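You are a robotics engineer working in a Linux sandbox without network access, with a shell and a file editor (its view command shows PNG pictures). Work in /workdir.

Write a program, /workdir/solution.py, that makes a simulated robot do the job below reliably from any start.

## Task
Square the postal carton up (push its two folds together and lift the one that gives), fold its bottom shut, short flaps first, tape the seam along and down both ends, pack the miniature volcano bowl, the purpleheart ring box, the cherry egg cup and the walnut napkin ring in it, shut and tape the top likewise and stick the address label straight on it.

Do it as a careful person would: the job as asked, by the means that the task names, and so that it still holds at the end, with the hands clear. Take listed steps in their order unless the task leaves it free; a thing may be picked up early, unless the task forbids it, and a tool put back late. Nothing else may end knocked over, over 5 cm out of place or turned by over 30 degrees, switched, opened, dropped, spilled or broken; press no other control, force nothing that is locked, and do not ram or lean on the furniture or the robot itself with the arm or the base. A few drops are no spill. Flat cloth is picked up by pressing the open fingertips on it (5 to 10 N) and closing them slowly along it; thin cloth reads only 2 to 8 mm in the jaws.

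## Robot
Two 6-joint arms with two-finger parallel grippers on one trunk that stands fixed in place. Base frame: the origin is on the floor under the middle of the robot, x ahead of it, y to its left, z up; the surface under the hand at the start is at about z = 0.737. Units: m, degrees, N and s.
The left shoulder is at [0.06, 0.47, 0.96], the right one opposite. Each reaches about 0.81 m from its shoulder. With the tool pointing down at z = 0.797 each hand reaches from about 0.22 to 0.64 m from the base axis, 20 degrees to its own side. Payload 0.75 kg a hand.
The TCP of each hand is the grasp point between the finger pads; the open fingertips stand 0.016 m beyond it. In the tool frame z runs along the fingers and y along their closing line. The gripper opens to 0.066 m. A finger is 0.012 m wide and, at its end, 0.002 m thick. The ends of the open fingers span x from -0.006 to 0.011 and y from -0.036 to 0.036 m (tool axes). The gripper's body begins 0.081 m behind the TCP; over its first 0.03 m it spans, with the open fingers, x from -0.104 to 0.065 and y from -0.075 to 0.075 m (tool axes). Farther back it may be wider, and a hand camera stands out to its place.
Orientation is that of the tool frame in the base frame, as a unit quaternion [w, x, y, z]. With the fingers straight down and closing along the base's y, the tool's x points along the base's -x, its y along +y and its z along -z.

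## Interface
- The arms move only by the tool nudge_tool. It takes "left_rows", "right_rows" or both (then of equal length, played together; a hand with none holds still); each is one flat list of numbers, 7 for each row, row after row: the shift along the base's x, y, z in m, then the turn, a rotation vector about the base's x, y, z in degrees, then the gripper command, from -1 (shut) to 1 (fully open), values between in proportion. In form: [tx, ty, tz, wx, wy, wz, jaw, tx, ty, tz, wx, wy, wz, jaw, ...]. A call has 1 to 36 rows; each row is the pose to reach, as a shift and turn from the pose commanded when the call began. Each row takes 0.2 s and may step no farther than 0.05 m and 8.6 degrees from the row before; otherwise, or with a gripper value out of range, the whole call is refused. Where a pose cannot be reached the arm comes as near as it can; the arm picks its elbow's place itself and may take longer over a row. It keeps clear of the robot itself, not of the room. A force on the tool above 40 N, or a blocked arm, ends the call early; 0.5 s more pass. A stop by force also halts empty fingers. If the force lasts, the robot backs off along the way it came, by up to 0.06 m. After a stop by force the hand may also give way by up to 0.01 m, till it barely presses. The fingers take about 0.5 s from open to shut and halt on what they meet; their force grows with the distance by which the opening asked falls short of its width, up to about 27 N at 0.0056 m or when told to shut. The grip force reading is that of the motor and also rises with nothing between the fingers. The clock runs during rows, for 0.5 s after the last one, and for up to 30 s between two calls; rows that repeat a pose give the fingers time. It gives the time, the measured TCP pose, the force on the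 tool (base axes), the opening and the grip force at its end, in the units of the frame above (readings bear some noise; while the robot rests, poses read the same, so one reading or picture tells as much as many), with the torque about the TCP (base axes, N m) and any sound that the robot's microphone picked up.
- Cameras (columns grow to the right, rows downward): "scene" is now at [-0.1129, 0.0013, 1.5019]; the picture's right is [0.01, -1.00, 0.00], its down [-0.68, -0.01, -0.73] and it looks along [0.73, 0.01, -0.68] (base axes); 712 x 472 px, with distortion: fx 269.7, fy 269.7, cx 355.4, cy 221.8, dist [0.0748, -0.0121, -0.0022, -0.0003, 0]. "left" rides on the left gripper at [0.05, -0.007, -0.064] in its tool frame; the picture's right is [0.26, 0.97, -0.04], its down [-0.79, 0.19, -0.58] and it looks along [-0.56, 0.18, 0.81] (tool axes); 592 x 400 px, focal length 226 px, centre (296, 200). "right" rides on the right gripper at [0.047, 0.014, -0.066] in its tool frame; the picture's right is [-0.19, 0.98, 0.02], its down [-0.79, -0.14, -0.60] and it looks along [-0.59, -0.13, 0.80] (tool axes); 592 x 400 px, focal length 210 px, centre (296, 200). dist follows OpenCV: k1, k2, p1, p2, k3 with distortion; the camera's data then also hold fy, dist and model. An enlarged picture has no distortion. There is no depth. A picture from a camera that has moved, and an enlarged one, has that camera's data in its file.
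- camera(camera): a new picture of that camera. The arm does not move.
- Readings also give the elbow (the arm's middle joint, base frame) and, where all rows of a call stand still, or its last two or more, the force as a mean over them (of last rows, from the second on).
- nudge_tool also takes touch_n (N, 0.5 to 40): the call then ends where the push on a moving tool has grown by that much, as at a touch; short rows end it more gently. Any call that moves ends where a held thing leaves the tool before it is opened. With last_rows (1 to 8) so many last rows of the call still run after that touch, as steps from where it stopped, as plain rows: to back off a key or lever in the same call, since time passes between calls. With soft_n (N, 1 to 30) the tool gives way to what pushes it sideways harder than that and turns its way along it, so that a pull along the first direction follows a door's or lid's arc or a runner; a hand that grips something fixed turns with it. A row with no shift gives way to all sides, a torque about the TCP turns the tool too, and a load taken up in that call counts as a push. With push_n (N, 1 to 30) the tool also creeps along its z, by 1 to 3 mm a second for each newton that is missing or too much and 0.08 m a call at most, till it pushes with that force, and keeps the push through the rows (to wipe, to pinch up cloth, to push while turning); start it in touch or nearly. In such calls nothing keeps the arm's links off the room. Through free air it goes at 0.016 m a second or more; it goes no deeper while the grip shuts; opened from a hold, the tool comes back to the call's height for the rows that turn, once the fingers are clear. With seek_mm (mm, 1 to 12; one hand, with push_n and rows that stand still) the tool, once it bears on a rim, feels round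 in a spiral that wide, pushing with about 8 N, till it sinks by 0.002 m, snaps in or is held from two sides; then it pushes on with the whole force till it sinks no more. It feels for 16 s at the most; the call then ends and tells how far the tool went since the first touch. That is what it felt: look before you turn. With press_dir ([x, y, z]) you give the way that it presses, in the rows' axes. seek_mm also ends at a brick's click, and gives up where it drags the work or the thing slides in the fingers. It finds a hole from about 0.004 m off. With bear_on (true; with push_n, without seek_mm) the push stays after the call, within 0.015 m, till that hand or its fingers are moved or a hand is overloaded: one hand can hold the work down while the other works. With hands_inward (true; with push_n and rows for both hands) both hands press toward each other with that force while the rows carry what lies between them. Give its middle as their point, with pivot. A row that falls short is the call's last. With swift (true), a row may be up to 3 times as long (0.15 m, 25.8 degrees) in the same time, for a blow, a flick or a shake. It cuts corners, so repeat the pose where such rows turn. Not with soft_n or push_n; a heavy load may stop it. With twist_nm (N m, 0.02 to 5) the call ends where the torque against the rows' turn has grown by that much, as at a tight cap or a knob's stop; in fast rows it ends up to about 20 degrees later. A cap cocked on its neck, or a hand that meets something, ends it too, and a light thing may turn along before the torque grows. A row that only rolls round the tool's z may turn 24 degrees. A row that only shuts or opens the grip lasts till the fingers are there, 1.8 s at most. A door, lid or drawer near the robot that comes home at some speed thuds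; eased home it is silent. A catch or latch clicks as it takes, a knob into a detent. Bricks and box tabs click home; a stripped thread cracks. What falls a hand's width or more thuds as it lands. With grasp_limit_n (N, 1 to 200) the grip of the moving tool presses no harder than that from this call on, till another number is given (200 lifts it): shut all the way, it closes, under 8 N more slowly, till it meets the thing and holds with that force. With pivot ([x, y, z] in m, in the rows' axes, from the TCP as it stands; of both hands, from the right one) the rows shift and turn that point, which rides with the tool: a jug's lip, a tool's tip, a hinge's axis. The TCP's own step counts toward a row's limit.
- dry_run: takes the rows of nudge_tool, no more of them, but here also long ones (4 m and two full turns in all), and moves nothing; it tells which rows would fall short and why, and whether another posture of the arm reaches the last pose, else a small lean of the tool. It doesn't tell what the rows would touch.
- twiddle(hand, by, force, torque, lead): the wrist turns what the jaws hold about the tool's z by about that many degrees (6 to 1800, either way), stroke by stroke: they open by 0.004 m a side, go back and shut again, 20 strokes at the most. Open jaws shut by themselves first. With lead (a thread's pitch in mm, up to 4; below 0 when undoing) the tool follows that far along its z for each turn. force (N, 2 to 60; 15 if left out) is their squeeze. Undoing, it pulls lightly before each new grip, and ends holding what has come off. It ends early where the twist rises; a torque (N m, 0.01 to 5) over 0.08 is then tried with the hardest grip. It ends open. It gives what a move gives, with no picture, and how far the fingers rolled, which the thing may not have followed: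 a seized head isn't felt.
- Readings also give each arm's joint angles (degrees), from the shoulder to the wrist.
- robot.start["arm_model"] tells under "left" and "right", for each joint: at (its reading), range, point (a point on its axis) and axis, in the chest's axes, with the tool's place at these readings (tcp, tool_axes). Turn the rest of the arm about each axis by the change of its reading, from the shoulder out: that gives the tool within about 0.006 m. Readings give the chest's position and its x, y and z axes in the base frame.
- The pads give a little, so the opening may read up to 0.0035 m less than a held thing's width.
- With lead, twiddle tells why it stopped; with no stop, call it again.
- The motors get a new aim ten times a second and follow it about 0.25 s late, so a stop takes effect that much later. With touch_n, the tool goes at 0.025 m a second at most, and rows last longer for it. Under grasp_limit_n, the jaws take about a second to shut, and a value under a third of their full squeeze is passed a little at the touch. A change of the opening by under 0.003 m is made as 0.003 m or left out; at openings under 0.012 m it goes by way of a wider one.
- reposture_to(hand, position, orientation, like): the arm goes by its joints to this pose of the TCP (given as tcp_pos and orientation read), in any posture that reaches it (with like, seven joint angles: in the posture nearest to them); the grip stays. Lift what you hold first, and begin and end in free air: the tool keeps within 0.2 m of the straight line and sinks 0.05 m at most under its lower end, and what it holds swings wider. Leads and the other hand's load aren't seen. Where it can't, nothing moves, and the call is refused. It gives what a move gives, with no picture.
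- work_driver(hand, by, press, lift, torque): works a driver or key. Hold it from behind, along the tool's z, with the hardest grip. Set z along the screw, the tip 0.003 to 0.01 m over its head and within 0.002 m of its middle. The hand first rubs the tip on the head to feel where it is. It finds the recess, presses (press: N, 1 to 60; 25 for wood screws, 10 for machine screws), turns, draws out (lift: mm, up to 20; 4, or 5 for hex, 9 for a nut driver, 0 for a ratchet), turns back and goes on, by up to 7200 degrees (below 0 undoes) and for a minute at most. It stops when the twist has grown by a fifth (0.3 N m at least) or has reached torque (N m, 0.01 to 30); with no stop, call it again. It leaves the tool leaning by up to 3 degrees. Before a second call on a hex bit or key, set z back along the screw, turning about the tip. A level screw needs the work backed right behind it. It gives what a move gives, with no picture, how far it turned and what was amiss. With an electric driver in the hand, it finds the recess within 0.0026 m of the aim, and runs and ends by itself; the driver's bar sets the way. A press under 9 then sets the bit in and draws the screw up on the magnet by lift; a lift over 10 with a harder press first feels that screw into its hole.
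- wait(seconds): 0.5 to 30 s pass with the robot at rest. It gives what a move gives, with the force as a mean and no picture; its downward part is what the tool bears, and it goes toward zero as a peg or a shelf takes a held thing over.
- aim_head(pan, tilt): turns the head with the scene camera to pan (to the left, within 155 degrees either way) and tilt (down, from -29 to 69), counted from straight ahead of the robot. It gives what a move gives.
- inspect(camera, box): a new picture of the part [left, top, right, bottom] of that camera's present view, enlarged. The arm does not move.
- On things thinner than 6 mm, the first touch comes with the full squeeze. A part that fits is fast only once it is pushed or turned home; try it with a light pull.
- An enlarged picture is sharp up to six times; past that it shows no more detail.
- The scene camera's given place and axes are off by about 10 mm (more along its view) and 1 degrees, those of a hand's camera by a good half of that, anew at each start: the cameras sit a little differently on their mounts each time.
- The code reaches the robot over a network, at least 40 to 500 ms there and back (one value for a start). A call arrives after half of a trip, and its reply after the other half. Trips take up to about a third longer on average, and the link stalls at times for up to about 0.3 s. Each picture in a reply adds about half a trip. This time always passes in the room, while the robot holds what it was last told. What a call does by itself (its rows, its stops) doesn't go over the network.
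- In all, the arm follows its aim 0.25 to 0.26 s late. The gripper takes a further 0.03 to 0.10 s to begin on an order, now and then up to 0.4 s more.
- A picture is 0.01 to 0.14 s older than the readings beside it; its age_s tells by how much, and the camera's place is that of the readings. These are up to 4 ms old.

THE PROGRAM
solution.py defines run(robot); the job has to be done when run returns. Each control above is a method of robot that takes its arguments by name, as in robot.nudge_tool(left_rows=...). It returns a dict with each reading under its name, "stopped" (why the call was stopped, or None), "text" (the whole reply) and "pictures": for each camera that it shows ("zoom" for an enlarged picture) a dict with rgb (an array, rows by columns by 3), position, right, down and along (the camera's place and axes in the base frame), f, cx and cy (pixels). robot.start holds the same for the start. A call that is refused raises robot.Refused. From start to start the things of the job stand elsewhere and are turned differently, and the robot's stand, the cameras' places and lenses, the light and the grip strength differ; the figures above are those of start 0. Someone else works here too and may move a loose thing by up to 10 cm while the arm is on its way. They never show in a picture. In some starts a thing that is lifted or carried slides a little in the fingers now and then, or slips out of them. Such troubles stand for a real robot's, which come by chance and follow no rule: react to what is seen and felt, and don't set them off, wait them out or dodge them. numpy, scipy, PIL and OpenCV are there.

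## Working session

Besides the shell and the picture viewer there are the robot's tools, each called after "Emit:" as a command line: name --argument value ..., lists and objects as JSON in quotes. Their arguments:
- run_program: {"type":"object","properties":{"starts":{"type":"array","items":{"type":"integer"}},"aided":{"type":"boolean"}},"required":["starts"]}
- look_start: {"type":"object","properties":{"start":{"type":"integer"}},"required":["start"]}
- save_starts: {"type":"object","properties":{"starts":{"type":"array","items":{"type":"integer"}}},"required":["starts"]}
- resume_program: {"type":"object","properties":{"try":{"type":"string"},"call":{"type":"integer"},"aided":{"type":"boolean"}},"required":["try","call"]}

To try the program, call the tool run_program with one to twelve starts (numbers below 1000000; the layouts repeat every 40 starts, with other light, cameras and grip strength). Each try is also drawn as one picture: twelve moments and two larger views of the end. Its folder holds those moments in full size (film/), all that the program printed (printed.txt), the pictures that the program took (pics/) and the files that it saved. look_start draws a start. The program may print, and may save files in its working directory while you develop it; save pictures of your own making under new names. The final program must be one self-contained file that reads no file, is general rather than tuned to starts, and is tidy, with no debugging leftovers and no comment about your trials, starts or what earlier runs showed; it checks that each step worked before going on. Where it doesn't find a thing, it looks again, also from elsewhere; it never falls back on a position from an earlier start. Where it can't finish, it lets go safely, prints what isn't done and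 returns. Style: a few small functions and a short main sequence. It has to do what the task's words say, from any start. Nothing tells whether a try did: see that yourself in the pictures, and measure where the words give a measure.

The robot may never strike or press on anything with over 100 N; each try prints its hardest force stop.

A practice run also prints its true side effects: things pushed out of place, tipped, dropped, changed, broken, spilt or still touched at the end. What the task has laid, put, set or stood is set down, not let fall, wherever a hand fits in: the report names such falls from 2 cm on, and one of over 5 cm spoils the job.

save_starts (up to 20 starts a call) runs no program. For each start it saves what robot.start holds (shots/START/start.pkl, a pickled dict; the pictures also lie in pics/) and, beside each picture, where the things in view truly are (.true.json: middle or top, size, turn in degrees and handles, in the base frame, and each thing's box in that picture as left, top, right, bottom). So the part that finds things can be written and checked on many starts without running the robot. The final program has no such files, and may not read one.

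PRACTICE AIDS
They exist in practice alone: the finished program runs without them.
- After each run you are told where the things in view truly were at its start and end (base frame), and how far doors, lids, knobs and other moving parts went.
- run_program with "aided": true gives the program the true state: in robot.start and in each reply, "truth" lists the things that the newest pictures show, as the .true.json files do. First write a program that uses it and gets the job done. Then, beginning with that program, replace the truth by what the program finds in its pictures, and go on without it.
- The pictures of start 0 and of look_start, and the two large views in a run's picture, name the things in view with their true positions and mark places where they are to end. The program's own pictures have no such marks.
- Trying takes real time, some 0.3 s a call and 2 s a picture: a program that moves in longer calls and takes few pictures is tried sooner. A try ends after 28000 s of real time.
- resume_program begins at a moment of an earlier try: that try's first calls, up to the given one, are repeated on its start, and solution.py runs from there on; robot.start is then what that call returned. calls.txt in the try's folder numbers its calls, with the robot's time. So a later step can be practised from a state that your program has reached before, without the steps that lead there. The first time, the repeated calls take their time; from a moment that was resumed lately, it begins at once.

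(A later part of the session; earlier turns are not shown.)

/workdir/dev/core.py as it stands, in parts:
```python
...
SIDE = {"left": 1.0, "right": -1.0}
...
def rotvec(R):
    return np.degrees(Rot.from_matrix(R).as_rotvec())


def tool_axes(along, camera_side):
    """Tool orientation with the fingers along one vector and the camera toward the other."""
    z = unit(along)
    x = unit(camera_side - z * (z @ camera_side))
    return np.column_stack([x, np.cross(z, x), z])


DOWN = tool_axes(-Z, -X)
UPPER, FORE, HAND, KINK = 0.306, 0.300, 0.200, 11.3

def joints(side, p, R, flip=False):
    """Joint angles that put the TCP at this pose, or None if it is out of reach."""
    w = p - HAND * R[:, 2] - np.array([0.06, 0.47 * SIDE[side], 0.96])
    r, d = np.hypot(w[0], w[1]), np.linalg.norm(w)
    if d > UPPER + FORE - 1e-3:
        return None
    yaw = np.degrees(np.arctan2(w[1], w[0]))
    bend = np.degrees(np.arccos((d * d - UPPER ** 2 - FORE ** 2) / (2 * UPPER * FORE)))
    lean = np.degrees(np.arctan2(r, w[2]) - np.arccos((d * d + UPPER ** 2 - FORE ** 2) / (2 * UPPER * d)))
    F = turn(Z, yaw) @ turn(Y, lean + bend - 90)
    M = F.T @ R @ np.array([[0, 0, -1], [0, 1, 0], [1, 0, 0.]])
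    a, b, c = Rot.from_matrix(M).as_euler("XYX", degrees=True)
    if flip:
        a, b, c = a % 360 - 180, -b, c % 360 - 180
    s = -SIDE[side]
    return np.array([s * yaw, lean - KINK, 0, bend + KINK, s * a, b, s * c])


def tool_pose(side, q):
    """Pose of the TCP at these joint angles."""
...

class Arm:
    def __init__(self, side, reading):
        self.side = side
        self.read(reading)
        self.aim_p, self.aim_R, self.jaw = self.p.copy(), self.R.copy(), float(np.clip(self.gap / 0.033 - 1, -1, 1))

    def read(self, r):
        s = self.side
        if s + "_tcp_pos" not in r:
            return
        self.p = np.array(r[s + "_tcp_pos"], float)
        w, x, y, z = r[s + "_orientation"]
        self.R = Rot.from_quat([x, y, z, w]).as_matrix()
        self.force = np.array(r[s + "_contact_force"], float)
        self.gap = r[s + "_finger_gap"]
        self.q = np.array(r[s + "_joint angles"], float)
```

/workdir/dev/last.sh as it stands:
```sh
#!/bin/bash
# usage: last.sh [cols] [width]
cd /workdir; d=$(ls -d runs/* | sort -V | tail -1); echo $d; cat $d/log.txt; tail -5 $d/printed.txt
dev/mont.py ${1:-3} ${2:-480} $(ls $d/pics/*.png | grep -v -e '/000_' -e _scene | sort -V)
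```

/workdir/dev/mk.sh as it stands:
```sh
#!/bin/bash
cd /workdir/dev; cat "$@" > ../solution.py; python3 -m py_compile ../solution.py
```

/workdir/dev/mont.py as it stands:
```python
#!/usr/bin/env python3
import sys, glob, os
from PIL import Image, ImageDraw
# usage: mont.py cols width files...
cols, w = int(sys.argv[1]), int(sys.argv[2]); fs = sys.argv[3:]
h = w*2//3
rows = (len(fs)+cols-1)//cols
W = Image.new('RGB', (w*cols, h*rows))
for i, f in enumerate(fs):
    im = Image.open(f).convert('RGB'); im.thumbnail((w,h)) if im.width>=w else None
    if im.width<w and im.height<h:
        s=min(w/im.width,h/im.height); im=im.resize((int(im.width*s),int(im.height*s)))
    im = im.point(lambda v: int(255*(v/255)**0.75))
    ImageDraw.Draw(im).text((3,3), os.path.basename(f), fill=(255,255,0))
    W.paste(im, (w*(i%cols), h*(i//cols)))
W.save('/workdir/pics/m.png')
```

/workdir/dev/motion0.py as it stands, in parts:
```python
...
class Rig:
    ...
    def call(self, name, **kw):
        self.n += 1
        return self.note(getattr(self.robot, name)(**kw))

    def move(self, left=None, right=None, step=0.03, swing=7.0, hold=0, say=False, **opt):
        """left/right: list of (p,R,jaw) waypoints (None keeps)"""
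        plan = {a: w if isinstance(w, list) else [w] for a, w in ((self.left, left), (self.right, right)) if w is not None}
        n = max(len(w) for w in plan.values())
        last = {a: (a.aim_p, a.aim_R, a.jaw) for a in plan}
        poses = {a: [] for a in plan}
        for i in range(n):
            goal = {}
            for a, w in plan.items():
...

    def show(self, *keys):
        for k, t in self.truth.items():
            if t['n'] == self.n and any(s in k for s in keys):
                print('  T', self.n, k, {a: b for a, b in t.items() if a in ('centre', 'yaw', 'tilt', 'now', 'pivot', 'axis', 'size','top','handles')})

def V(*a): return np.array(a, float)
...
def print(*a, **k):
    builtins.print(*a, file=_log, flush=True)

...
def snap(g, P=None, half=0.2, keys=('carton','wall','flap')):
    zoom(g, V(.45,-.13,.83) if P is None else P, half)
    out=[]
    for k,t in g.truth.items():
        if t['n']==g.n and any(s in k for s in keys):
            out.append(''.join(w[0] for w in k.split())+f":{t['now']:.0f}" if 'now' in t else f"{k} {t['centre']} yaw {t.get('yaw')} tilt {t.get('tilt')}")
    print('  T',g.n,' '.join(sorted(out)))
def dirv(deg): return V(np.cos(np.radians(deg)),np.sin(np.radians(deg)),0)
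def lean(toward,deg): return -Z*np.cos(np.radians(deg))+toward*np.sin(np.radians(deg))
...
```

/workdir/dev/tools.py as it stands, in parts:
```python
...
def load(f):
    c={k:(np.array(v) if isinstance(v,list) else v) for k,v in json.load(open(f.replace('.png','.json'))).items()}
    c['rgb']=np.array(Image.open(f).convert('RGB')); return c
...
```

```bash
cd /workdir; sed -i "s/(1,2,3,4,5)/(4,5)/; s/007_start/008_start/; s/\[6:\]//; s/ if side=='right' else f\"t{t\[0\]:.2f}{t\[1\]:+.2f}\"//; s/s==1 and/s==4 and/" /tmp/t2.py; python3 /tmp/t2.py
```

```text
4 l 0.24+0.44~0.27 t0.10-0.04 K13 | 0.29-0.80~0.61 t0.40-0.46 K27 | 0.32+1.24~1.10 t0.73-0.54 K41 | 0.61-1.87~0.61 t-0.02+0.06 K0 | 0.42-1.11~0.64 t-0.21-0.29 K-12 | 0.35+1.45~1.01 t0.05+0.00 K1
4 r 0.24+0.38~0.24 t0.18-0.07 K34 | 0.50-0.34~0.28 t0.37-0.26 K13 | -0.03+0.56~0.92 t1.12+0.28 K39 | 0.76-0.64~0.33 t0.07-0.00 K2 | -0.30-0.52~0.63 t-0.22-0.06 K-7 | -0.23+1.11~0.58 t0.04-0.00 K-1
[0. 0. 0. 0. 0. 0.] [ 0.08  0.26 -0.52 -0.56 -0.24  0.29] [-0.23 -0.83 -2.13 -0.05 -1.16 -0.04]
[-0.88 -0.06  1.85  0.9   0.16 -0.89] [ 0.13  0.25  0.21 -0.73 -0.08  0.58] [ 0.02  0.47  0.95 -0.    0.47 -0.01]
[ 21.2  -22.38 -10.67 -38.96  15.41   7.31] [ 0.81 -0.79  0.28 -1.54  0.2   1.1 ] [-0.02 -1.02 -0.79 -0.28 -0.01 -0.03]
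[0. 0. 0. 0. 0. 0.] [ 0.7  -0.79  0.32 -1.48  0.11  1.04] [ 0.42 -0.89 -0.97 -0.09 -0.29 -0.04]
[ 1.28  0.73 -1.23  1.21 -1.23 -1.67] [ 0.56 -0.35  0.75 -0.93 -0.43  1.  ] [ 0.48 -0.3  -1.36 -0.14 -0.96 -0.06]
[-9.17 34.29 -6.09 44.95  9.42 12.78] [-0.29  0.6  -0.89  0.39  0.28  0.05] [-0.62 -0.31 -1.79  0.01 -1.21  0.09]
[0. 0. 0. 0. 0. 0.] [-0.25  0.6  -0.93  0.13  0.34  0.12] [-0.07 -0.04 -1.43  0.2  -1.11  0.04]
[ 1.68  1.31  0.64 -1.02  1.07 -1.15] [ 0.18  0.44 -0.17 -0.08  0.17 -0.66] [ 0.2   0.17 -0.05  0.02 -0.09 -0.07]
[-23.33 -20.64   0.78 -16.43 -36.03 -31.9 ] [ 0.2  -1.21  0.05 -1.27 -0.64  1.05] [ 0.02 -1.25 -1.41 -0.01 -0.67  0.02]
5 l 0.18+0.26~0.26 t0.08-0.03 K10 | 0.42-0.60~0.53 t0.40-0.38 K43 | 0.16+0.54~0.78 t0.74-0.50 K53 | 0.46-0.91~0.74 t-0.04+0.06 K-0 | 0.21-0.16~0.41 t-0.21-0.36 K-28 | 0.26+0.81~0.86 t0.06-0.00 K0
5 r 0.20+0.76~0.30 t0.36+0.06 K21 | 0.68-0.18~0.45 t0.33-0.24 K18 | -0.18+0.92~1.17 t1.09+0.36 K24 | 0.95-1.12~0.37 t-0.02-0.05 K1 | -0.39-0.78~0.79 t-0.29-0.05 K-5 | -0.38+1.77~0.86 t0.04-0.01 K0
```

```bash
cd /workdir; cat > /tmp/t3.py <<'EOF'
import sys,pickle; sys.path.insert(0,'/workdir/dev')
from core import *
np.set_printoptions(precision=1,suppress=True,linewidth=200)
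I=[0,1,3,4,5,6]
D=pickle.load(open(f'runs/008_start4/data.pkl','rb'))
M=D['data']; side='right'
print(D['start']['right_tcp_pos'])
lq=Arm(side,D['start']).q[I]
for i,d in enumerate(M[:30]):
    if i%3==1: continue
    a=Arm(side,d['r']); p,R=d['aim'][side]; q=joints(side,p,R)[I]
    print((q-lq).round().astype(int),'e',(q-joints(side,a.p,a.R)[I]),'P',(a.p-p)*1000,rotvec(a.R@R.T),'F',a.force,[l[:60] for l in d['r']['text'].split('\n') if 'hand' in l])
    lq=q
EOF
python3 /tmp/t3.py | tr -s ' '
```

```text
[0.3138, -0.1628, 1.0585]
[-39 -6 13 3 -32 -21] e [ 0.1 0.4 -0.6 -0.5 -0.4 0.2] P [-4.2 -0.4 -1.5] [0.3 0.7 0. ] F [-5.4 -0.4 -1.2] []
[-1 0 2 1 0 -1] e [ 0.1 0.2 0.2 -0.7 -0.1 0.6] P [0. 1.3 3.3] [ 0.6 -0.3 0.3] F [1.9 0.4 1.4] []
[ 21 -22 -11 -39 15 7] e [ 0.8 -0.8 0.3 -1.5 0.2 1.1] P [ 4. 2.1 -5. ] [0.1 1.2 0.7] F [ 1.2 0.1 -2.3] []
[ 1 1 -1 1 -1 -2] e [ 0.6 -0.4 0.7 -0.9 -0.4 1. ] P [ 0.8 -0.6 0.4] [0. 0.6 0.3] F [-2.4 -1.8 -3.7] []
[-9 34 -6 45 9 13] e [-0.3 0.6 -0.9 0.4 0.3 0. ] P [-3.2 -0.4 -0.4] [-0.4 -0.2 0.3] F [-6. -1.9 -1.9] []
[ 2 1 1 -1 1 -1] e [ 0.2 0.4 -0.2 -0.1 0.2 -0.7] P [ 0.1 -1.2 2.5] [ 0.2 -0.3 -0.9] F [-0.5 -0.6 0.2] []
[-23 -21 1 -16 -36 -32] e [ 0.2 -1.2 0.1 -1.3 -0.6 1. ] P [ 4.6 1.7 -12.1] [0.3 1.9 0.7] F [-0.9 0. -2.8] []
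[-1 0 2 -1 -1 -2] e [ 0.5 -1.1 0.6 -2.1 -0.3 1.7] P [ 4.9 1.5 -5.9] [0.6 0.9 1. ] F [5. 0.9 3. ] []
[ 12 8 12 -3 18 -25] e [ 0.6 -0.1 1.2 -1.6 -1.1 1.1] P [0.3 0.2 5. ] [1.2 0.4 0.1] F [ 0.3 -0.7 1.3] []
[1 1 0 2 1 0] e [ 0.6 0.1 0.8 -1.2 -0.9 1.1] P [-0. -0.7 4.1] [0.8 0.4 0.2] F [1.2 0.1 2.3] []
[11 -4 7 1 -8 48] e [ 0.5 -0.4 -0. -0.9 0. 1.3] P [ 0.7 -1.1 -3.6] [0.1 0.7 0.5] F [5.6 2.8 0.8] []
[ 2 1 0 -1 0 2] e [ 0.5 -0. 0.1 -1. -0. 0.9] P [ 0.6 -0.8 0.1] [0.6 0.3 0.1] F [2.4 0.4 1.7] []
[-12 -23 0 -9 23 -42] e [ 0.6 -0.8 0.4 -1.5 -0.7 1. ] P [ 0.4 1.8 -3.6] [0.8 1.5 0.5] F [ 0.3 1. -2.9] []
[ 0 1 -1 1 -2 0] e [ 0.6 -0. 0.3 -1.2 -0.7 1. ] P [-2.2 0.1 -0.1] [0.7 0.9 0.3] F [-2.9 0.6 -2.7] []
[ 4 36 -11 -1 4 -19] e [ 0.9 0.2 0.1 -1.5 -0.8 1. ] P [-2.9 -2.4 0.6] [ 1.2 1.2 -0.5] F [-5.6 -2.3 -0.5] []
[-1 1 -1 2 -1 0] e [ 0.3 -0. 0.3 -1.1 -1.2 1.1] P [-3.6 0.1 0.8] [0.7 1.5 0.1] F [-5.2 -2. -1.2] []
[ -1 -19 12 39 -4 59] e [ 0.3 -0.5 0.4 0.3 -0.3 -0.1] P [ 2.4 -2.3 -1.7] [-0.4 0.3 -0.3] F [5.8 1. 1. ] []
[-1 -1 1 1 0 -2] e [-0.1 -0.5 0.3 0.1 -0.1 -0.8] P [ 1.3 0.8 -1.7] [-0.2 0.6 -0.6] F [4.4 2.8 1.4] []
[ -4 1 -20 -63 7 -76] e [ 0.2 -1.9 2.5 -1.8 -1.8 1.6] P [ 4.5 4.4 -3.2] [1.2 2. 0.3] F [5.1 0.9 2.7] []
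[ 1 0 2 0 -2 -2] e [ 0.8 -1.8 2.5 -1.7 -1.6 1.6] P [ 4.1 -0.4 -2.8] [ 1.1 1.9 -0.3] F [5.8 0.4 3. ] []
```

```bash
cd /workdir; cat > /tmp/t3.py <<'EOF'
import sys,pickle; sys.path.insert(0,'/workdir/dev')
from core import *
from scipy.optimize import least_squares
np.set_printoptions(precision=2,suppress=True,linewidth=200)
I=[0,1,3,4,5,6]
def Jq(side,q):
    p,R=tool_pose(side,q); c=[]
    for j in I:
        d=np.zeros(7); d[j]=1e-3; p2,R2=tool_pose(side,q+d); c.append(np.r_[(p2-p)/np.radians(1e-3),rotvec(R2@R.T)/1e-3])
    return np.array(c).T
for s in (4,5):
  D=pickle.load(open(f'runs/008_start{s}/data.pkl','rb')); M=D['data']
  for side in SIDE:
    A=[Arm(side,d['r']) for d in M]; a0=Arm(side,D['start'])
    qm=np.array([joints(side,a.p,a.R) for a in A])[:,I]
    def E(x): return np.array([joints(side,d['aim'][side][0]+x[:3]/1000,d['aim'][side][1]@Rot.from_rotvec(np.radians(x[3:6])).as_matrix()) for d in M])[:,I]
    dq=np.diff(np.vstack([a0.q[I],E(np.zeros(6))]),axis=0)
    m=(abs(dq)>3)
    def f(x): return ((E(x)-qm)-np.sign(dq)*x[6:12])[m]
    r=least_squares(f,np.zeros(12),loss='soft_l1',f_scale=.2); e=E(r.x)-qm
    print(s,side,r.x,'rms',np.std(r.fun).round(2),'down',rotvec(a0.R.T@DOWN))
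    tau=-np.array([Jq(side,a.q).T@np.r_[a.force,d['r'][side+'_moment']] for a,d in zip(A,M)])
    print('   corr',np.array([np.corrcoef(e[:,j],tau[:,j])[0,1] for j in range(6)]),'K',np.array([np.polyfit(np.radians(e[:,j]),tau[:,j],1)[0] for j in range(6)]))
    P=np.array([a.p-d['aim'][side][0] for a,d in zip(A,M)])*1000
    print('   big',P[::3].mean(0),P[::3].std(0),'small',P[2::3].mean(0),P[2::3].std(0))
EOF
python3 /tmp/t3.py | tr -s ' '; head -8 runs/008_start4/calls.txt
```

```text
4 left [ 1.28 -2.02 8.03 1.35 -0.59 -0.03 0.23 0.07 0.14 0.44 0.18 0.3 ] rms 0.4 down [ 1.15 -0.8 -0.23]
 corr [0.4 0.54 0.85 0.25 0.02 0.67] K [ 29.88 55.8 134.46 6.7 3.09 7.41]
 big [ 1.66 -1.31 -0.49] [3.35 2.46 4.64] small [ 0.96 -2.09 -1.2 ] [3.17 1.35 6.07]
4 right [ 1.17 0.75 5.56 -0.83 -0.35 -0.18 0.22 0.51 0.02 0.52 0.12 0.1 ] rms 0.39 down [-0.8 -0.69 0. ]
 corr [ 0.54 0.21 0.85 0.11 -0.1 0.19] K [ 54.75 13.84 154.8 2.4 -18.06 1.99]
 big [ 1.2 0.39 -3.88] [2.9 1.74 4.34] small [ 1.3 0.35 -2.2 ] [2.44 1.84 4.53]
5 left [ 1.81 -1.7 6. 0.69 -0.98 -0.05 0.22 0.14 0.07 0.33 0.12 0.34] rms 0.4 down [ 0.57 -1.15 -0.23]
 corr [0.4 0.64 0.73 0.2 0.02 0.72] K [ 21.37 64.36 120.56 5. 2.82 7.23]
 big [ 2.34 -0.77 -2.41] [3.16 2.29 4.81] small [ 1.72 -1.38 -3.46] [3.18 1.55 6.7 ]
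5 right [ 1.25 -0.55 8.34 -1.14 -0.42 -0.22 0.19 0.63 -0.04 0.51 0.17 0.02] rms 0.4 down [-1.26 -0.69 0.34]
 corr [ 0.49 0.31 0.85 0.04 -0.32 0.38] K [ 46.24 22.48 147.02 0.84 -69.66 3.26]
 big [ 1.48 -1.09 -0.53] [3.09 1.98 4.93] small [ 1.26 -0.98 1.1 ] [3.03 2.28 4.2 ]
1 2.6 s nudge_tool
2 4.4 s nudge_tool
3 5.9 s nudge_tool
4 12.1 s nudge_tool
5 13.8 s nudge_tool
6 15.3 s nudge_tool
7 18.0 s nudge_tool
8 19.8 s nudge_tool
```

```bash
cd /workdir; cat > /tmp/t3.py <<'EOF'
import sys,pickle; sys.path.insert(0,'/workdir/dev')
from core import *
from scipy.optimize import least_squares
np.set_printoptions(precision=2,suppress=True,linewidth=200)
I=[0,1,3,4,5,6]
def Jq(side,q):
    p,R=tool_pose(side,q); c=[]
    for j in I:
        d=np.zeros(7); d[j]=1e-3; p2,R2=tool_pose(side,q+d); c.append(np.r_[(p2-p)/np.radians(1e-3),rotvec(R2@R.T)/1e-3])
    return np.array(c).T
for s in (4,5):
  D=pickle.load(open(f'runs/008_start{s}/data.pkl','rb')); M=D['data']
  for side in SIDE:
    A=[Arm(side,d['r']) for d in M]; a0=Arm(side,D['start']); dR=a0.R.T@DOWN
    aims=[(a0.p,DOWN)]+[(d['aim'][side][0],d['aim'][side][1]@dR) for d in M]
    qm=np.array([joints(side,a.p,a.R) for a in A])[:,I]
    paths=[]
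    for (p0,R0),(p1,R1) in zip(aims,aims[1:]):
        paths.append(np.array([joints(side,p0+(p1-p0)*t,Rot.from_rotvec(np.radians(rotvec(R1@R0.T))*t).as_matrix()@R0)[I] for t in np.linspace(.1,1,10)]))
    Js=np.array([Jq(side,a.q) for a in A]); Ji=np.linalg.inv(Js)
    G=np.array([J.T@np.r_[Z,np.cross(-0.11*a.R[:,2],Z)] for J,a in zip(Js,A)])
    def f(x):
        q=paths[0][0].copy(); out=[]
        for k,P in enumerate(paths):
            w=abs(x[3:9])+abs(x[15:21]*G[k])
            for c in P: q=np.clip(q,c-w,c+w)
            out.append(q-x[9:15]*G[k]+np.degrees(Ji[k][:,:3]@x[:3]/1000)-qm[k])
        return np.array(out).ravel()
    r=least_squares(f,np.r_[0,0,5,[.2]*6,[1]*6,[.2]*6],max_nfev=40); e=r.fun.reshape(-1,6)
    print(s,side,'dp',r.x[:3],'fr',abs(r.x[3:9]),'sag',r.x[9:15],'ld',abs(r.x[15:]),'rms',e.std(0),'cart',np.einsum('kij,kj->ki',Js,np.radians(e))[:,:3].std(0)*1000)
EOF
python3 /tmp/t3.py | tr -s ' '
```

```text
4 left dp [ 1.49 -0.91 9.84] fr [0.21 0.05 0.41 0.21 0.15 0.33] sag [1. 2.04 2.01 3.15 3. 0.99] ld [0.2 1.11 0.44 0. 0. 0.2 ] rms [0.09 0.12 0.16 0.19 0.19 0.21] cart [0.71 0.75 1.32]
4 right dp [ 0.46 -0.62 8.24] fr [0.2 0. 0.37 0.18 0.06 0.28] sag [1. 2.01 2.18 7.76 2.15 1. ] ld [0.2 1.27 0. 0.37 0.57 0.2 ] rms [0.12 0.11 0.19 0.16 0.23 0.18] cart [0.65 0.73 0.78]
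5 left dp [-0.06 0.05 8.4 ] fr [0.27 0. 0. 0.13 0.06 0.37] sag [1. 3.2 0.69 2.87 2.18 5.38] ld [0.2 1.39 1.68 1.06 0.24 1.86] rms [0.11 0.14 0.27 0.19 0.23 0.19] cart [0.88 0.73 1.45]
5 right dp [ 0.54 -2.29 12.02] fr [0.19 0. 0.43 0.17 0.14 0.23] sag [ 1. 2.01 2.8 7.54 -1.6 -1.14] ld [0.2 1.47 0.21 0.78 0.33 8.24] rms [0.12 0.15 0.23 0.2 0.19 0.25] cart [0.76 0.74 0.95]
```

```bash
cd /workdir/dev; python3 - <<'EOF'
s=open('core.py').read()
s=s[:s.index('class Arm:')]
s=s.replace('def joints(side, p, R, flip=False):','def joints(side, p, R, near=None):')
s=s.replace('''    if flip:
        a, b, c = a % 360 - 180, -b, c % 360 - 180
    s = -SIDE[side]
    return np.array([s * yaw, lean - KINK, 0, bend + KINK, s * a, b, s * c])
''','''    s = -SIDE[side]
    both = [np.array([s * yaw, lean - KINK, 0, bend + KINK, s * a, b, s * c])
            for a, b, c in ((a, b, c), (a % 360 - 180, -b, c % 360 - 180))]
    return both[0] if near is None else min(both, key=lambda q: np.abs(q - near).sum())
''')
s+='''LOW = np.array([-175, -104, -999, 2, -175, -105, -175.])
HIGH = np.array([175, 70, 999, 178, 175, 126, 175.])
SAG = np.array([0, 2.2, 0, 2.0, 4.0, 2.0, 0])
FRICTION = np.array([0.22, 0.03, 0, 0.38, 0.18, 0.1, 0.3])
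LOAD_FRICTION = np.array([0, 1.25, 0, 0.3, 0.5, 0.3, 0])


def margin(q):
    """Degrees left to the nearest joint limit."""
    return -99.0 if q is None else float(min((q - LOW).min(), (HIGH - q).min()))


def blend(R0, R1, t):
    return Rot.from_rotvec(np.radians(rotvec(R1 @ R0.T)) * t).as_matrix() @ R0


class Arm:
    """One arm: its readings, the pose wanted of it, and the pose commanded to get there."""

    def __init__(self, side, reading):
        self.side, self.way = side, np.zeros(7)
        self.read(reading)
        self.jaw = 1.0
        self.settle()
        self.goal = self.p, self.R

    def read(self, reply):
        s = self.side
        if s + "_tcp_pos" in reply:
            self.p = np.array(reply[s + "_tcp_pos"], float)
            self.R = Rot.from_quat(np.roll(reply[s + "_orientation"], -1)).as_matrix()
            self.force = np.array(reply[s + "_contact_force"], float)
            self.gap = reply[s + "_finger_gap"]
            self.q = np.array(reply[s + "_joint angles"], float)

    def command(self, p, R, near):
        """The pose to command so that the soft joints come to rest at p, R."""
        q = joints(self.side, p, R, near)
        if q is None:
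            return p, R

        def height(angles):
            tcp, axes = tool_pose(self.side, angles)
            return tcp[2] - 0.11 * axes[2, 2]
        here = height(q)
        lever = np.array([np.degrees(height(q + 0.01 * e) - here) / 0.01 if s else 0 for e, s in zip(np.eye(7), SAG)])
        return tool_pose(self.side, q + SAG * lever + (FRICTION + LOAD_FRICTION * np.abs(lever)) * self.way)

    def settle(self):
        """In free air the reading tells what the present command amounts to."""
        self.sent = self.command(self.p, self.R, self.q)

    def commands(self, poses):
        last, out = joints(self.side, *self.goal, self.q), []
        last = self.q if last is None else last
        for p, R, jaw in poses:
            q = joints(self.side, p, R, last)
            if q is not None:
                self.way, last = np.clip(self.way + (q - last) / 0.15, -1, 1), q
            out.append((*self.command(p, R, last), jaw))
        return out

    @property
    def tip(self):
        return self.p + 0.016 * self.R[:, 2]
'''
open('core.py','w').write(s)
m=open('motion0.py').read()
a=m.index('    def move(self'); b=m.index('    def show(')
m=m[:a]+'''    def move(self, left=None, right=None, step=0.03, swing=7.0, hold=0, say=False, free=True, **opt):
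        plan = {a: w if isinstance(w, list) else [w] for a, w in ((self.left, left), (self.right, right)) if w is not None}
        last = {a: (*a.goal, a.jaw) for a in plan}
        poses = {a: [] for a in plan}
        for i in range(max(len(w) for w in plan.values())):
            goal = {a: tuple(l if v is None else v for v, l in zip(tuple(w[min(i, len(w) - 1)]) + (None,) * 2, last[a])) for a, w in plan.items()}
            k = max(1, int(np.ceil(max(max(np.linalg.norm(goal[a][0] - last[a][0]) / step, np.linalg.norm(rotvec(goal[a][1] @ last[a][1].T)) / swing) for a in plan))))
            for a in plan:
                poses[a] += [(last[a][0] + (goal[a][0] - last[a][0]) * j / k, blend(last[a][1], goal[a][1], j / k), goal[a][2]) for j in range(1, k + 1)]
            last = goal
        for a in plan: poses[a] += [poses[a][-1]] * hold
        for a in plan:
            q = a.q; worst = 99
            for p, R, _ in poses[a]:
                q2 = joints(a.side, p, R, q); worst = min(worst, margin(q2)); q = q if q2 is None else q2
            if worst < 1: print('  !! limit', a.side, worst, np.round(q))
        cmds = {a: a.commands(poses[a]) for a in plan}
        total = len(next(iter(poses.values())))
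        i = 0
        while i < total:
            m = min(36, total - i)
            for a in plan:
                for j in range(m):
                    if np.linalg.norm(rotvec(cmds[a][i + j][1] @ a.sent[1].T)) > 120: m = j; break
            rows = {a.side + "_rows": [float(v) for p, R, j in cmds[a][i:i + m] for v in (*(p - a.sent[0]), *rotvec(R @ a.sent[1].T), j)] for a in plan}
            r = self.call("nudge_tool", **rows, **opt)
            extra = [l[:170] for l in r['text'].split('\\n') if not l.startswith(('left_', 'right_', 'left joints', 'right joints', 'chest', 'head', 'clock', 'stops so far'))]
            if extra: print('  !', self.n, extra)
            for a in plan:
                a.jaw = poses[a][i + m - 1][2]
                if r["stopped"]:
                    a.goal = a.sent = a.p, a.R
                else:
                    a.goal, a.sent = poses[a][i + m - 1][:2], cmds[a][i + m - 1][:2]
            if r["stopped"]:
                break
            i += m
        if free and not r["stopped"]:
            for a in plan: a.settle()
        if say:
            for a in plan: self.say(a)
        if free:
            for a in plan: a.want, a.goal = a.goal, (a.p, a.R)
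        return r

    def say(self, a):
        f = lambda v: ' '.join(f'{x:.0f}' for x in v)
        print(f"[{self.n}] {a.side[0]} tip {f(a.tip*1000)} err {f((a.p-a.goal[0])*1000)} rot {f(rotvec(a.R@a.goal[1].T))} F {f(a.force)} gap {a.gap*1000:.1f} q {f(a.q[[0,1,3,4,5,6]])}")

'''+m[b:]
open('motion0.py','w').write(m)
EOF
cat > e2.py <<'EOF'
def run(robot):
    g = Rig(robot); t=g.truth['postal carton']; T=t['foot_top_z'][0]
    g.call('aim_head', pan=-10, tilt=52)
    c=V(*t['centre'][:2],T); u=dirv(t['yaw']); v=np.cross(Z,u)
    RL=tool_axes(lean(u,35),-u); RR=tool_axes(lean(-u,25),u)
    a=c-0.105*u; b=c+0.105*u
    for h in (0.12,0.03,0.015):
        g.move(left=tip(a-0.015*u+h*Z,RL),right=tip(b+0.165*u+h*Z,RR),say=True)
    for h in (0.008,0.003,-0.002,0.006):
        g.move(left=tip(a-0.015*u+h*Z,RL),right=tip(b+0.165*u+h*Z,RR),say=True,free=False)
    P=c+0.05*u+0.07*Z
    snap(g,P)
    g.move(left=tip(a-0.002*u+0.006*Z,RL),right=tip(b+0.146*u+0.006*Z,RR),say=True,free=False,step=0.005)
    snap(g,P)
    last=0
    for th in (15,45,90,110):
        W=[]
        for x in np.linspace(last,th,6)[1:]:
            r=np.interp(x,[0,15,45,90],[.146,.142,.135,.13]); e=np.radians(x)
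            W.append(tip(b+r*(np.cos(e)*u+np.sin(e)*Z)+0.006*Z+0.006*u*np.sin(e),tool_axes(lean(-u,np.interp(x,[0,45,90],[25,50,60])),u)))
        g.move(right=W,say=True,free=False,step=0.008); g.say(g.left); last=th
        snap(g,P)
    g.move(right=tip(b+0.13*Z+0.14*u,g.right.goal[1]),step=0.01,say=True)
    snap(g,P)
    g.call('wait',seconds=20)
    snap(g,P)
EOF
./mk.sh core.py motion0.py e2.py
```

```text
(no output)
```

Emit:
run_program --starts '[18]' --aided true

```text
start 18: the program ran to its end; ended at 54 s after 24 calls; force stops 1, the hardest at 43 N; side effects: the hand isn't clear of pk bowl; picture: runs/009_start18/film.png
truly, at the start (base frame, m): postal carton middle [0.412, -0.072, 0.746], turned -111.0 degrees; miniature volcano bowl middle [0.454, 0.081, 0.755], turned 130.0 degrees; postal carton inside top [0.37, -0.057, 0.822], turned -111.0 degrees; purpleheart ring box middle [0.403, 0.127, 0.764], turned -103.0 degrees; cherry egg cup middle [0.287, 0.081, 0.763], turned 120.0 degrees; walnut napkin ring middle [0.451, 0.211, 0.761], turned -16.0 degrees; address label middle [0.581, 0.16, 0.819], turned -106.0 degrees; postal carton back bottom flap middle [0.276, -0.181, 0.755], turned to 0.0 degrees (shut 90.0, open 0.0); postal carton back wall middle [0.359, -0.213, 0.755], turned to 178.0 degrees (shut 90.0, open 0.0); postal carton front bottom flap middle [0.329, -0.041, 0.746], turned to 0.0 degrees (shut 90.0, open 0.0); postal carton left bottom flap middle [0.343, -0.014, 0.752], turned to 0.0 degrees (shut 90.0, open 0.0); postal carton left wall middle [0.423, -0.044, 0.752], turned to 2.0 degrees (shut 90.0, open 0.0); jaw screw middle [0.369, 0.294, 0.778], turned -169.0 degrees; postal carton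 back top flap middle [0.442, -0.244, 0.755], turned to 0.0 degrees (shut 90.0, open 0.0); postal carton front top flap middle [0.495, -0.104, 0.746], turned to 0.0 degrees (shut 90.0, open 0.0); jaw screw middle [0.414, 0.303, 0.778], turned -169.0 degrees
truly, at the end (base frame, m): postal carton middle [0.451, -0.038, 0.746], turned -108.0 degrees; miniature volcano bowl middle [0.485, 0.097, 0.755], turned 104.0 degrees; postal carton inside top [0.408, -0.024, 0.822], turned -108.0 degrees; purpleheart ring box middle [0.403, 0.127, 0.764], turned -103.0 degrees; cherry egg cup middle [0.287, 0.081, 0.763], turned 120.0 degrees; walnut napkin ring middle [0.451, 0.211, 0.761], turned -16.0 degrees; address label middle [0.584, 0.168, 0.819], turned -109.0 degrees; postal carton left wall middle [0.46, -0.01, 0.752], turned to 2.0 degrees (shut 90.0, open 0.0); postal carton left top flap middle [0.541, -0.036, 0.752], turned to 0.2 degrees (shut 90.0, open 0.0); postal carton left bottom flap middle [0.379, 0.017, 0.752], turned to 0.2 degrees (shut 90.0, open 0.0); postal carton front top flap middle [0.535, -0.066, 0.746], turned to 0.0 degrees (shut 90.0, open 0.0); postal carton front bottom flap middle [0.366, -0.01, 0.746], turned to 0.1 degrees (shut 90.0, open 0.0); label feeder middle [0.609, 0.159, 0.781], turned -109.0 degrees; postal carton right bottom flap middle [0.313, -0.182, 0.748], turned to -0.1 degrees (shut 90.0, open 0.0); postal carton back wall middle [0.403, -0.18, 0.755], turned to 178.0 degrees (shut 90.0, open 0.0); postal carton back bottom flap middle [0.319, -0.152, 0.754], turned to 0.5 degrees (shut 90.0, open 0.0)
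truly, parts that move: postal carton back bottom flap turns from 90 (shut) to 0 (open) degrees: 0 at the start, 0 to 0.5 on the way, 0.5 at the end; postal carton back wall turns from 90 (shut) to 0 (open) degrees: 178 at the start, 178 to 178 on the way, 178 at the end; postal carton front bottom flap turns from 90 (shut) to 0 (open) degrees: 0 at the start, 0 to 0.1 on the way, 0.1 at the end; postal carton left bottom flap turns from 90 (shut) to 0 (open) degrees: 0 at the start, 0 to 0.2 on the way, 0.2 at the end; postal carton left wall turns from 90 (shut) to 0 (open) degrees: 2 at the start, 2 to 2 on the way, 2 at the end; postal carton back top flap turns from 90 (shut) to 0 (open) degrees: 0 at the start, 0 to 0 on the way, 0 at the end; postal carton front top flap turns from 90 (shut) to 0 (open) degrees: 0 at the start, 0 to 0 on the way, 0 at the end; postal carton left top flap turns from 90 (shut) to 0 (open) degrees: 0 at the start, 0 to 0.2 on the way, 0.2 at the end
```

```bash
cd /workdir; dev/last.sh 4 400
```

```text
runs/009_start18
[2] l tip 455 40 863 err -0 0 -1 rot -0 0 0 F -6 4 0 gap 66.0 q 36 45 63 37 67 -88
[2] r tip 315 -324 864 err -0 0 -0 rot -0 -0 -0 F -0 1 3 gap 66.0 q 16 -9 142 35 36 -80
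[3] l tip 454 42 770 err -1 2 -4 rot 0 0 -0 F -2 2 2 gap 66.0 q 36 54 65 40 59 -96
[3] r tip 315 -324 773 err -1 0 -1 rot 0 -0 0 F 1 1 2 gap 66.0 q 15 10 146 70 21 -120
[4] l tip 457 40 761 err 2 0 2 rot 0 -0 0 F -2 2 2 gap 66.0 q 36 55 65 41 58 -96
[4] r tip 314 -326 759 err -1 -2 0 rot 0 0 0 F -0 0 3 gap 66.0 q 15 14 147 78 20 -128
[5] l tip 455 40 753 err 0 -0 1 rot -0 0 0 F -3 3 3 gap 65.9 q 36 55 65 41 57 -98
[5] r tip 314 -324 751 err -1 -0 -1 rot -0 0 -0 F -3 -1 4 gap 66.0 q 16 16 146 83 20 -133
[6] l tip 456 39 753 err 1 -1 6 rot -0 -0 -0 F -7 7 8 gap 66.0 q 36 56 64 42 58 -98
[6] r tip 316 -324 747 err 1 1 0 rot -0 0 -0 F -3 -2 2 gap 66.0 q 16 17 146 85 20 -135
[7] l tip 457 39 753 err 2 -1 11 rot -1 0 -0 F -10 11 14 gap 66.0 q 35 56 64 42 58 -98
[7] r tip 317 -323 747 err 2 1 4 rot -0 -1 1 F -14 -14 32 gap 66.0 q 16 17 146 87 20 -138
[8] l tip 456 39 754 err 1 -1 3 rot -1 -0 -0 F 6 -5 -1 gap 66.0 q 36 56 65 42 57 -98
[8] r tip 314 -324 748 err -1 0 -2 rot -1 1 -0 F 1 1 -3 gap 66.0 q 16 16 146 83 20 -133
  T 10 bbf:0 btf:0 bw:178 fbf:0 ftf:0 lbf:0 ltf:0 lw:2 postal carton [0.412, -0.072, 0.746] yaw -111.0 tilt 0 rbf:-0
[11] l tip 458 34 754 err 7 6 4 rot -0 -1 0 F -4 7 5 gap 66.0 q 36 56 64 41 57 -97
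[11] r tip 321 -310 747 err -1 -3 -3 rot -1 0 -0 F -5 -5 2 gap 66.0 q 19 17 144 83 18 -130
  T 12 bbf:0 btf:0 bw:178 fbf:0 ftf:0 lbf:0 ltf:0 lw:2 postal carton [0.414, -0.067, 0.746] yaw -110.0 tilt 0 rbf:-0
[13] r tip 325 -306 781 err 0 -6 -5 rot -1 0 -0 F 2 -4 -3 gap 66.0 q 15 11 147 86 25 -136
[13] l tip 459 35 754 err 9 7 4 rot -0 -1 0 F -5 10 5 gap 66.0 q 36 56 63 41 57 -97
  T 14 bbf:0 btf:0 bw:178 fbf:0 ftf:0 lbf:0 ltf:0 lw:2 postal carton [0.415, -0.066, 0.757] yaw -110.0 tilt 6 rbf:-0
[15] r tip 339 -276 839 err 0 -12 -6 rot -2 0 -1 F -8 -17 3 gap 66.0 q 12 6 148 97 38 -144
[15] l tip 475 50 754 err 24 22 4 rot 0 -1 2 F -2 13 10 gap 66.0 q 34 56 63 40 57 -97
  T 16 bw:178 fbf:0 ftf:0 lbf:0 ltf:0 lw:2 postal carton [0.43, -0.048, 0.775] yaw -111.0 tilt 16 rbf:-0 rtf:-0 rw:2
  ! 17 ['stopped in row 9 (right hand): the force on the tool passed its limit at 43 N (the readings are from after the stop); the commanded pose is now the measured one']
[17] r tip 365 -251 866 err 0 0 0 rot 0 0 0 F 0 -1 -0 gap 66.0 q 15 5 144 101 39 -142
[17] l tip 488 65 755 err 37 37 5 rot 0 -2 3 F 2 0 2 gap 65.8 q 32 56 63 39 58 -98
  T 18 bw:178 fbf:0 ftf:0 lbf:0 ltf:0 lw:2 postal carton [0.448, -0.031, 0.783] yaw -109.0 tilt 21 rbf:-0 rtf:-0 rw:2
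[19] r tip 391 -133 877 err 2 0 5 rot 0 -1 -1 F -4 -4 2 gap 66.0 q 32 16 130 121 37 -147
[19] l tip 494 69 757 err 42 41 7 rot 0 -2 3 F 2 1 2 gap 66.0 q 31 56 63 40 57 -98
  T 20 bbf:0 btf:0 bw:178 lbf:0 ltf:0 lw:2 postal carton [0.457, -0.015, 0.806] yaw -109.0 tilt 35 rbf:-0 rtf:-0 rw:2
[21] r tip 326 -300 879 err 2 1 4 rot 0 -0 -0 F 4 1 -3 gap 66.0 q -1 2 153 95 55 -152
  T 22 bbf:0 bw:178 fbf:0 ftf:0 lbf:0 ltf:0 lw:2 postal carton [0.451, -0.038, 0.746] yaw -108.0 tilt 0 rbf:-0
  T 24 bbf:0 bw:178 fbf:0 ftf:0 lbf:0 ltf:0 lw:2 postal carton [0.451, -0.038, 0.746] yaw -108.0 tilt 0 rbf:-0
```

View /workdir/pics/m.png

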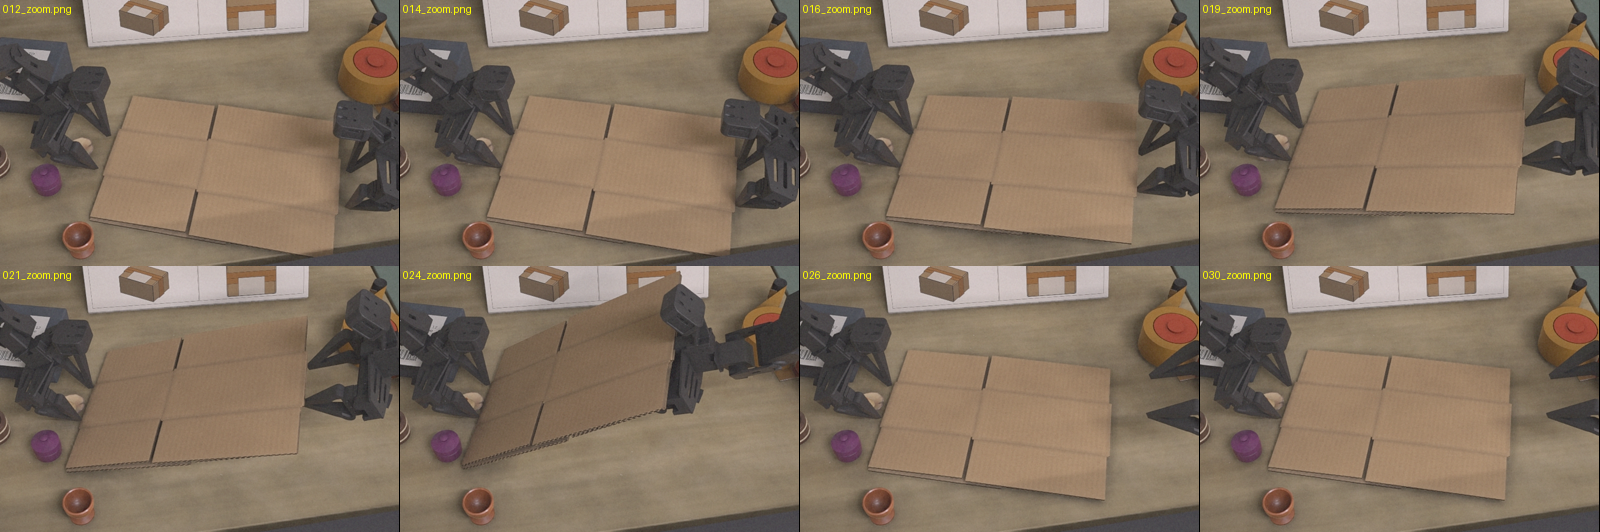

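```bash
cd /workdir/dev
cat >> motion0.py <<'EOF'
def frame(g):
    t=g.truth['postal carton']; u=dirv(t['yaw']); return V(*t['centre'][:2],g.T),u,np.cross(Z,u)
def flat_axes(toward,deg,cam):
    side=np.cross(Z,toward); return tool_axes(lean(toward,deg), side*np.sign(side@cam))
def probe(g,side,P,R,jaw,depth=0.008):
    a=getattr(g,side)
    g.move(**{side:tip(P+0.02*Z,R,jaw)})
    g.move(**{side:tip(P-depth*Z,R,jaw)},step=0.006,free=False,say=True)
    return a.tip[2]
EOF
cat > e2.py <<'EOF'
def run(robot):
    g = Rig(robot); g.T=T=g.truth['postal carton']['foot_top_z'][0]
    g.call('aim_head', pan=-10, tilt=52)
    c,u,v=frame(g)
    RL=flat_axes(u,22,-X); RR=flat_axes(-u,22,-X)
    a=c-0.105*u-0.03*v; b=c+0.105*u-0.03*v
    P=c+0.05*u+0.07*Z
    g.move(left=tip(a-0.012*u+.1*Z,RL,-1),right=tip(b+0.165*u+.1*Z,RR,-1))
    zl=probe(g,'left',a-0.012*u,RL,-1,0.003)-T; zr=probe(g,'right',b+0.165*u,RR,-1,0.002)-T
    g.move(left=tip(a-0.012*u+(zl+.002)*Z,RL),right=tip(b+0.165*u+(zr+.003)*Z,RR),free=False,say=True)
    for d,h in ((0.01,0),(0.025,0.001),(0.025,0.005),(0.025,0.012)):
        g.move(left=tip(a+d*u+(zl+.002)*Z,RL),right=tip(b+(0.15-d)*u+(zr+.003+h)*Z,RR),say=True,free=False,step=0.005)
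        snap(g,P)
    g.move(left=tip(a-0.012*u+(zl+.002)*Z,RL),right=tip(b+0.165*u+(zr+.003)*Z,RR),free=False,step=0.01)
    g.move(left=tip(a-0.012*u+.1*Z,RL),right=tip(b+0.165*u+.03*Z,RR))
    snap(g,P)
    c,u,v=frame(g); b=c+0.105*u
    e=c-0.005*u-0.1255*v; RL=tool_axes(lean(v,16),-v)
    g.move(left=tip(e-0.02*v+.08*Z,RL,1))
    zl=probe(g,'left',e-0.02*v,RL,1,0.003)-T
    g.move(left=tip(e-0.02*v+(zl+.008)*Z,RL),say=True)
    g.move(left=tip(e+0.004*v+(zl+.006)*Z,RL),say=True,step=0.004)
    g.call('inspect',camera='left',box=[150,80,450,280])
    g.move(left=tip(e+0.004*v+(zl-.008)*Z,RL),say=True,step=0.004,free=False)
    snap(g,e,0.08)
    c,u,v=frame(g); b=c+0.105*u
    g.move(right=[tip(b+0.165*u+(zr+.003)*Z,RR),tip(b+0.146*u+(zr+.003)*Z,RR)],say=True,free=False,step=0.005)
    last=0
    for th in (15,45):
        W=[]
        for x in np.linspace(last,th,6)[1:]:
            r=np.interp(x,[0,15,45,90],[.146,.145,.14,.13]); k=np.radians(x)
            W.append(tip(b+r*(np.cos(k)*u+np.sin(k)*Z)+(zr+0.003)*Z+0.006*u*np.sin(k),flat_axes(-u,np.interp(x,[0,45,90],[22,40,60]),-X)))
        g.move(right=W,say=True,free=False,step=0.008); g.say(g.left); last=th
        snap(g,P)
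EOF
./mk.sh core.py motion0.py e2.py
```

```text
(no output)
```

Emit:
run_program --starts '[18]' --aided true

```text
start 18: the program ran to its end; ended at 43 s after 32 calls; force stops 1, the hardest at 44 N; side effects: none; picture: runs/010_start18/film.png
truly, at the start (base frame, m): postal carton middle [0.412, -0.072, 0.746], turned -111.0 degrees; miniature volcano bowl middle [0.454, 0.081, 0.755], turned 130.0 degrees; postal carton inside top [0.37, -0.057, 0.822], turned -111.0 degrees; purpleheart ring box middle [0.403, 0.127, 0.764], turned -103.0 degrees; cherry egg cup middle [0.287, 0.081, 0.763], turned 120.0 degrees; walnut napkin ring middle [0.451, 0.211, 0.761], turned -16.0 degrees; address label middle [0.581, 0.16, 0.819], turned -106.0 degrees; postal carton back bottom flap middle [0.276, -0.181, 0.755], turned to 0.0 degrees (shut 90.0, open 0.0); postal carton back wall middle [0.359, -0.213, 0.755], turned to 178.0 degrees (shut 90.0, open 0.0); postal carton front bottom flap middle [0.329, -0.041, 0.746], turned to 0.0 degrees (shut 90.0, open 0.0); postal carton left bottom flap middle [0.343, -0.014, 0.752], turned to 0.0 degrees (shut 90.0, open 0.0); postal carton left wall middle [0.423, -0.044, 0.752], turned to 2.0 degrees (shut 90.0, open 0.0); jaw screw middle [0.369, 0.294, 0.778], turned -169.0 degrees; postal carton back top flap middle [0.442, -0.244, 0.755], turned to 0.0 degrees (shut 90.0, open 0.0); postal carton front top flap middle [0.495, -0.104, 0.746], turned to 0.0 degrees (shut 90.0, open 0.0); jaw screw middle [0.414, 0.303, 0.778], turned -169.0 degrees
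truly, at the end (base frame, m): postal carton middle [0.444, -0.046, 0.746], turned -109.0 degrees; miniature volcano bowl middle [0.452, 0.092, 0.755], turned 81.0 degrees; postal carton inside top [0.402, -0.032, 0.822], turned -109.0 degrees; purpleheart ring box middle [0.403, 0.127, 0.764], turned -103.0 degrees; cherry egg cup middle [0.287, 0.081, 0.763], turned 120.0 degrees; walnut napkin ring middle [0.451, 0.211, 0.761], turned -16.0 degrees; address label middle [0.581, 0.16, 0.819], turned -106.0 degrees; postal carton front bottom flap middle [0.36, -0.018, 0.746], turned to 0.5 degrees (shut 90.0, open 0.0); postal carton left bottom flap middle [0.373, 0.009, 0.752], turned to -0.1 degrees (shut 90.0, open 0.0); postal carton back bottom flap middle [0.312, -0.16, 0.755], turned to 0.2 degrees (shut 90.0, open 0.0); postal carton right wall middle [0.386, -0.217, 0.748], turned to 2.0 degrees (shut 90.0, open 0.0); postal carton back wall middle [0.396, -0.188, 0.755], turned to 178.0 degrees (shut 90.0, open 0.0); postal carton left wall middle [0.454, -0.018, 0.752], turned to 2.0 degrees (shut 90.0, open 0.0); postal carton right bottom flap middle [0.306, -0.189, 0.748], turned to 0.2 degrees (shut 90.0, open 0.0); postal carton back top flap middle [0.48, -0.217, 0.755], turned to 0.6 degrees (shut 90.0, open 0.0); postal carton front top flap middle [0.528, -0.075, 0.746], turned to -0.2 degrees (shut 90.0, open 0.0)
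truly, parts that move: postal carton back bottom flap turns from 90 (shut) to 0 (open) degrees: 0 at the start, 0 to 0.2 on the way, 0.2 at the end; postal carton back wall turns from 90 (shut) to 0 (open) degrees: 178 at the start, 178 to 178 on the way, 178 at the end; postal carton front bottom flap turns from 90 (shut) to 0 (open) degrees: 0 at the start, 0 to 0.5 on the way, 0.5 at the end; postal carton left bottom flap turns from 90 (shut) to 0 (open) degrees: 0 at the start, -0.1 to 0.6 on the way, -0.1 at the end; postal carton left wall turns from 90 (shut) to 0 (open) degrees: 2 at the start, 2 to 2 on the way, 2 at the end; postal carton back top flap turns from 90 (shut) to 0 (open) degrees: 0 at the start, 0 to 0.6 on the way, 0.6 at the end; postal carton front top flap turns from 90 (shut) to 0 (open) degrees: 0 at the start, -0.2 to 0.2 on the way, -0.2 at the end; postal carton left top flap turns from 90 (shut) to 0 (open) degrees: 0 at the start, 0 to 0.5 on the way, 0.5 at the end
```

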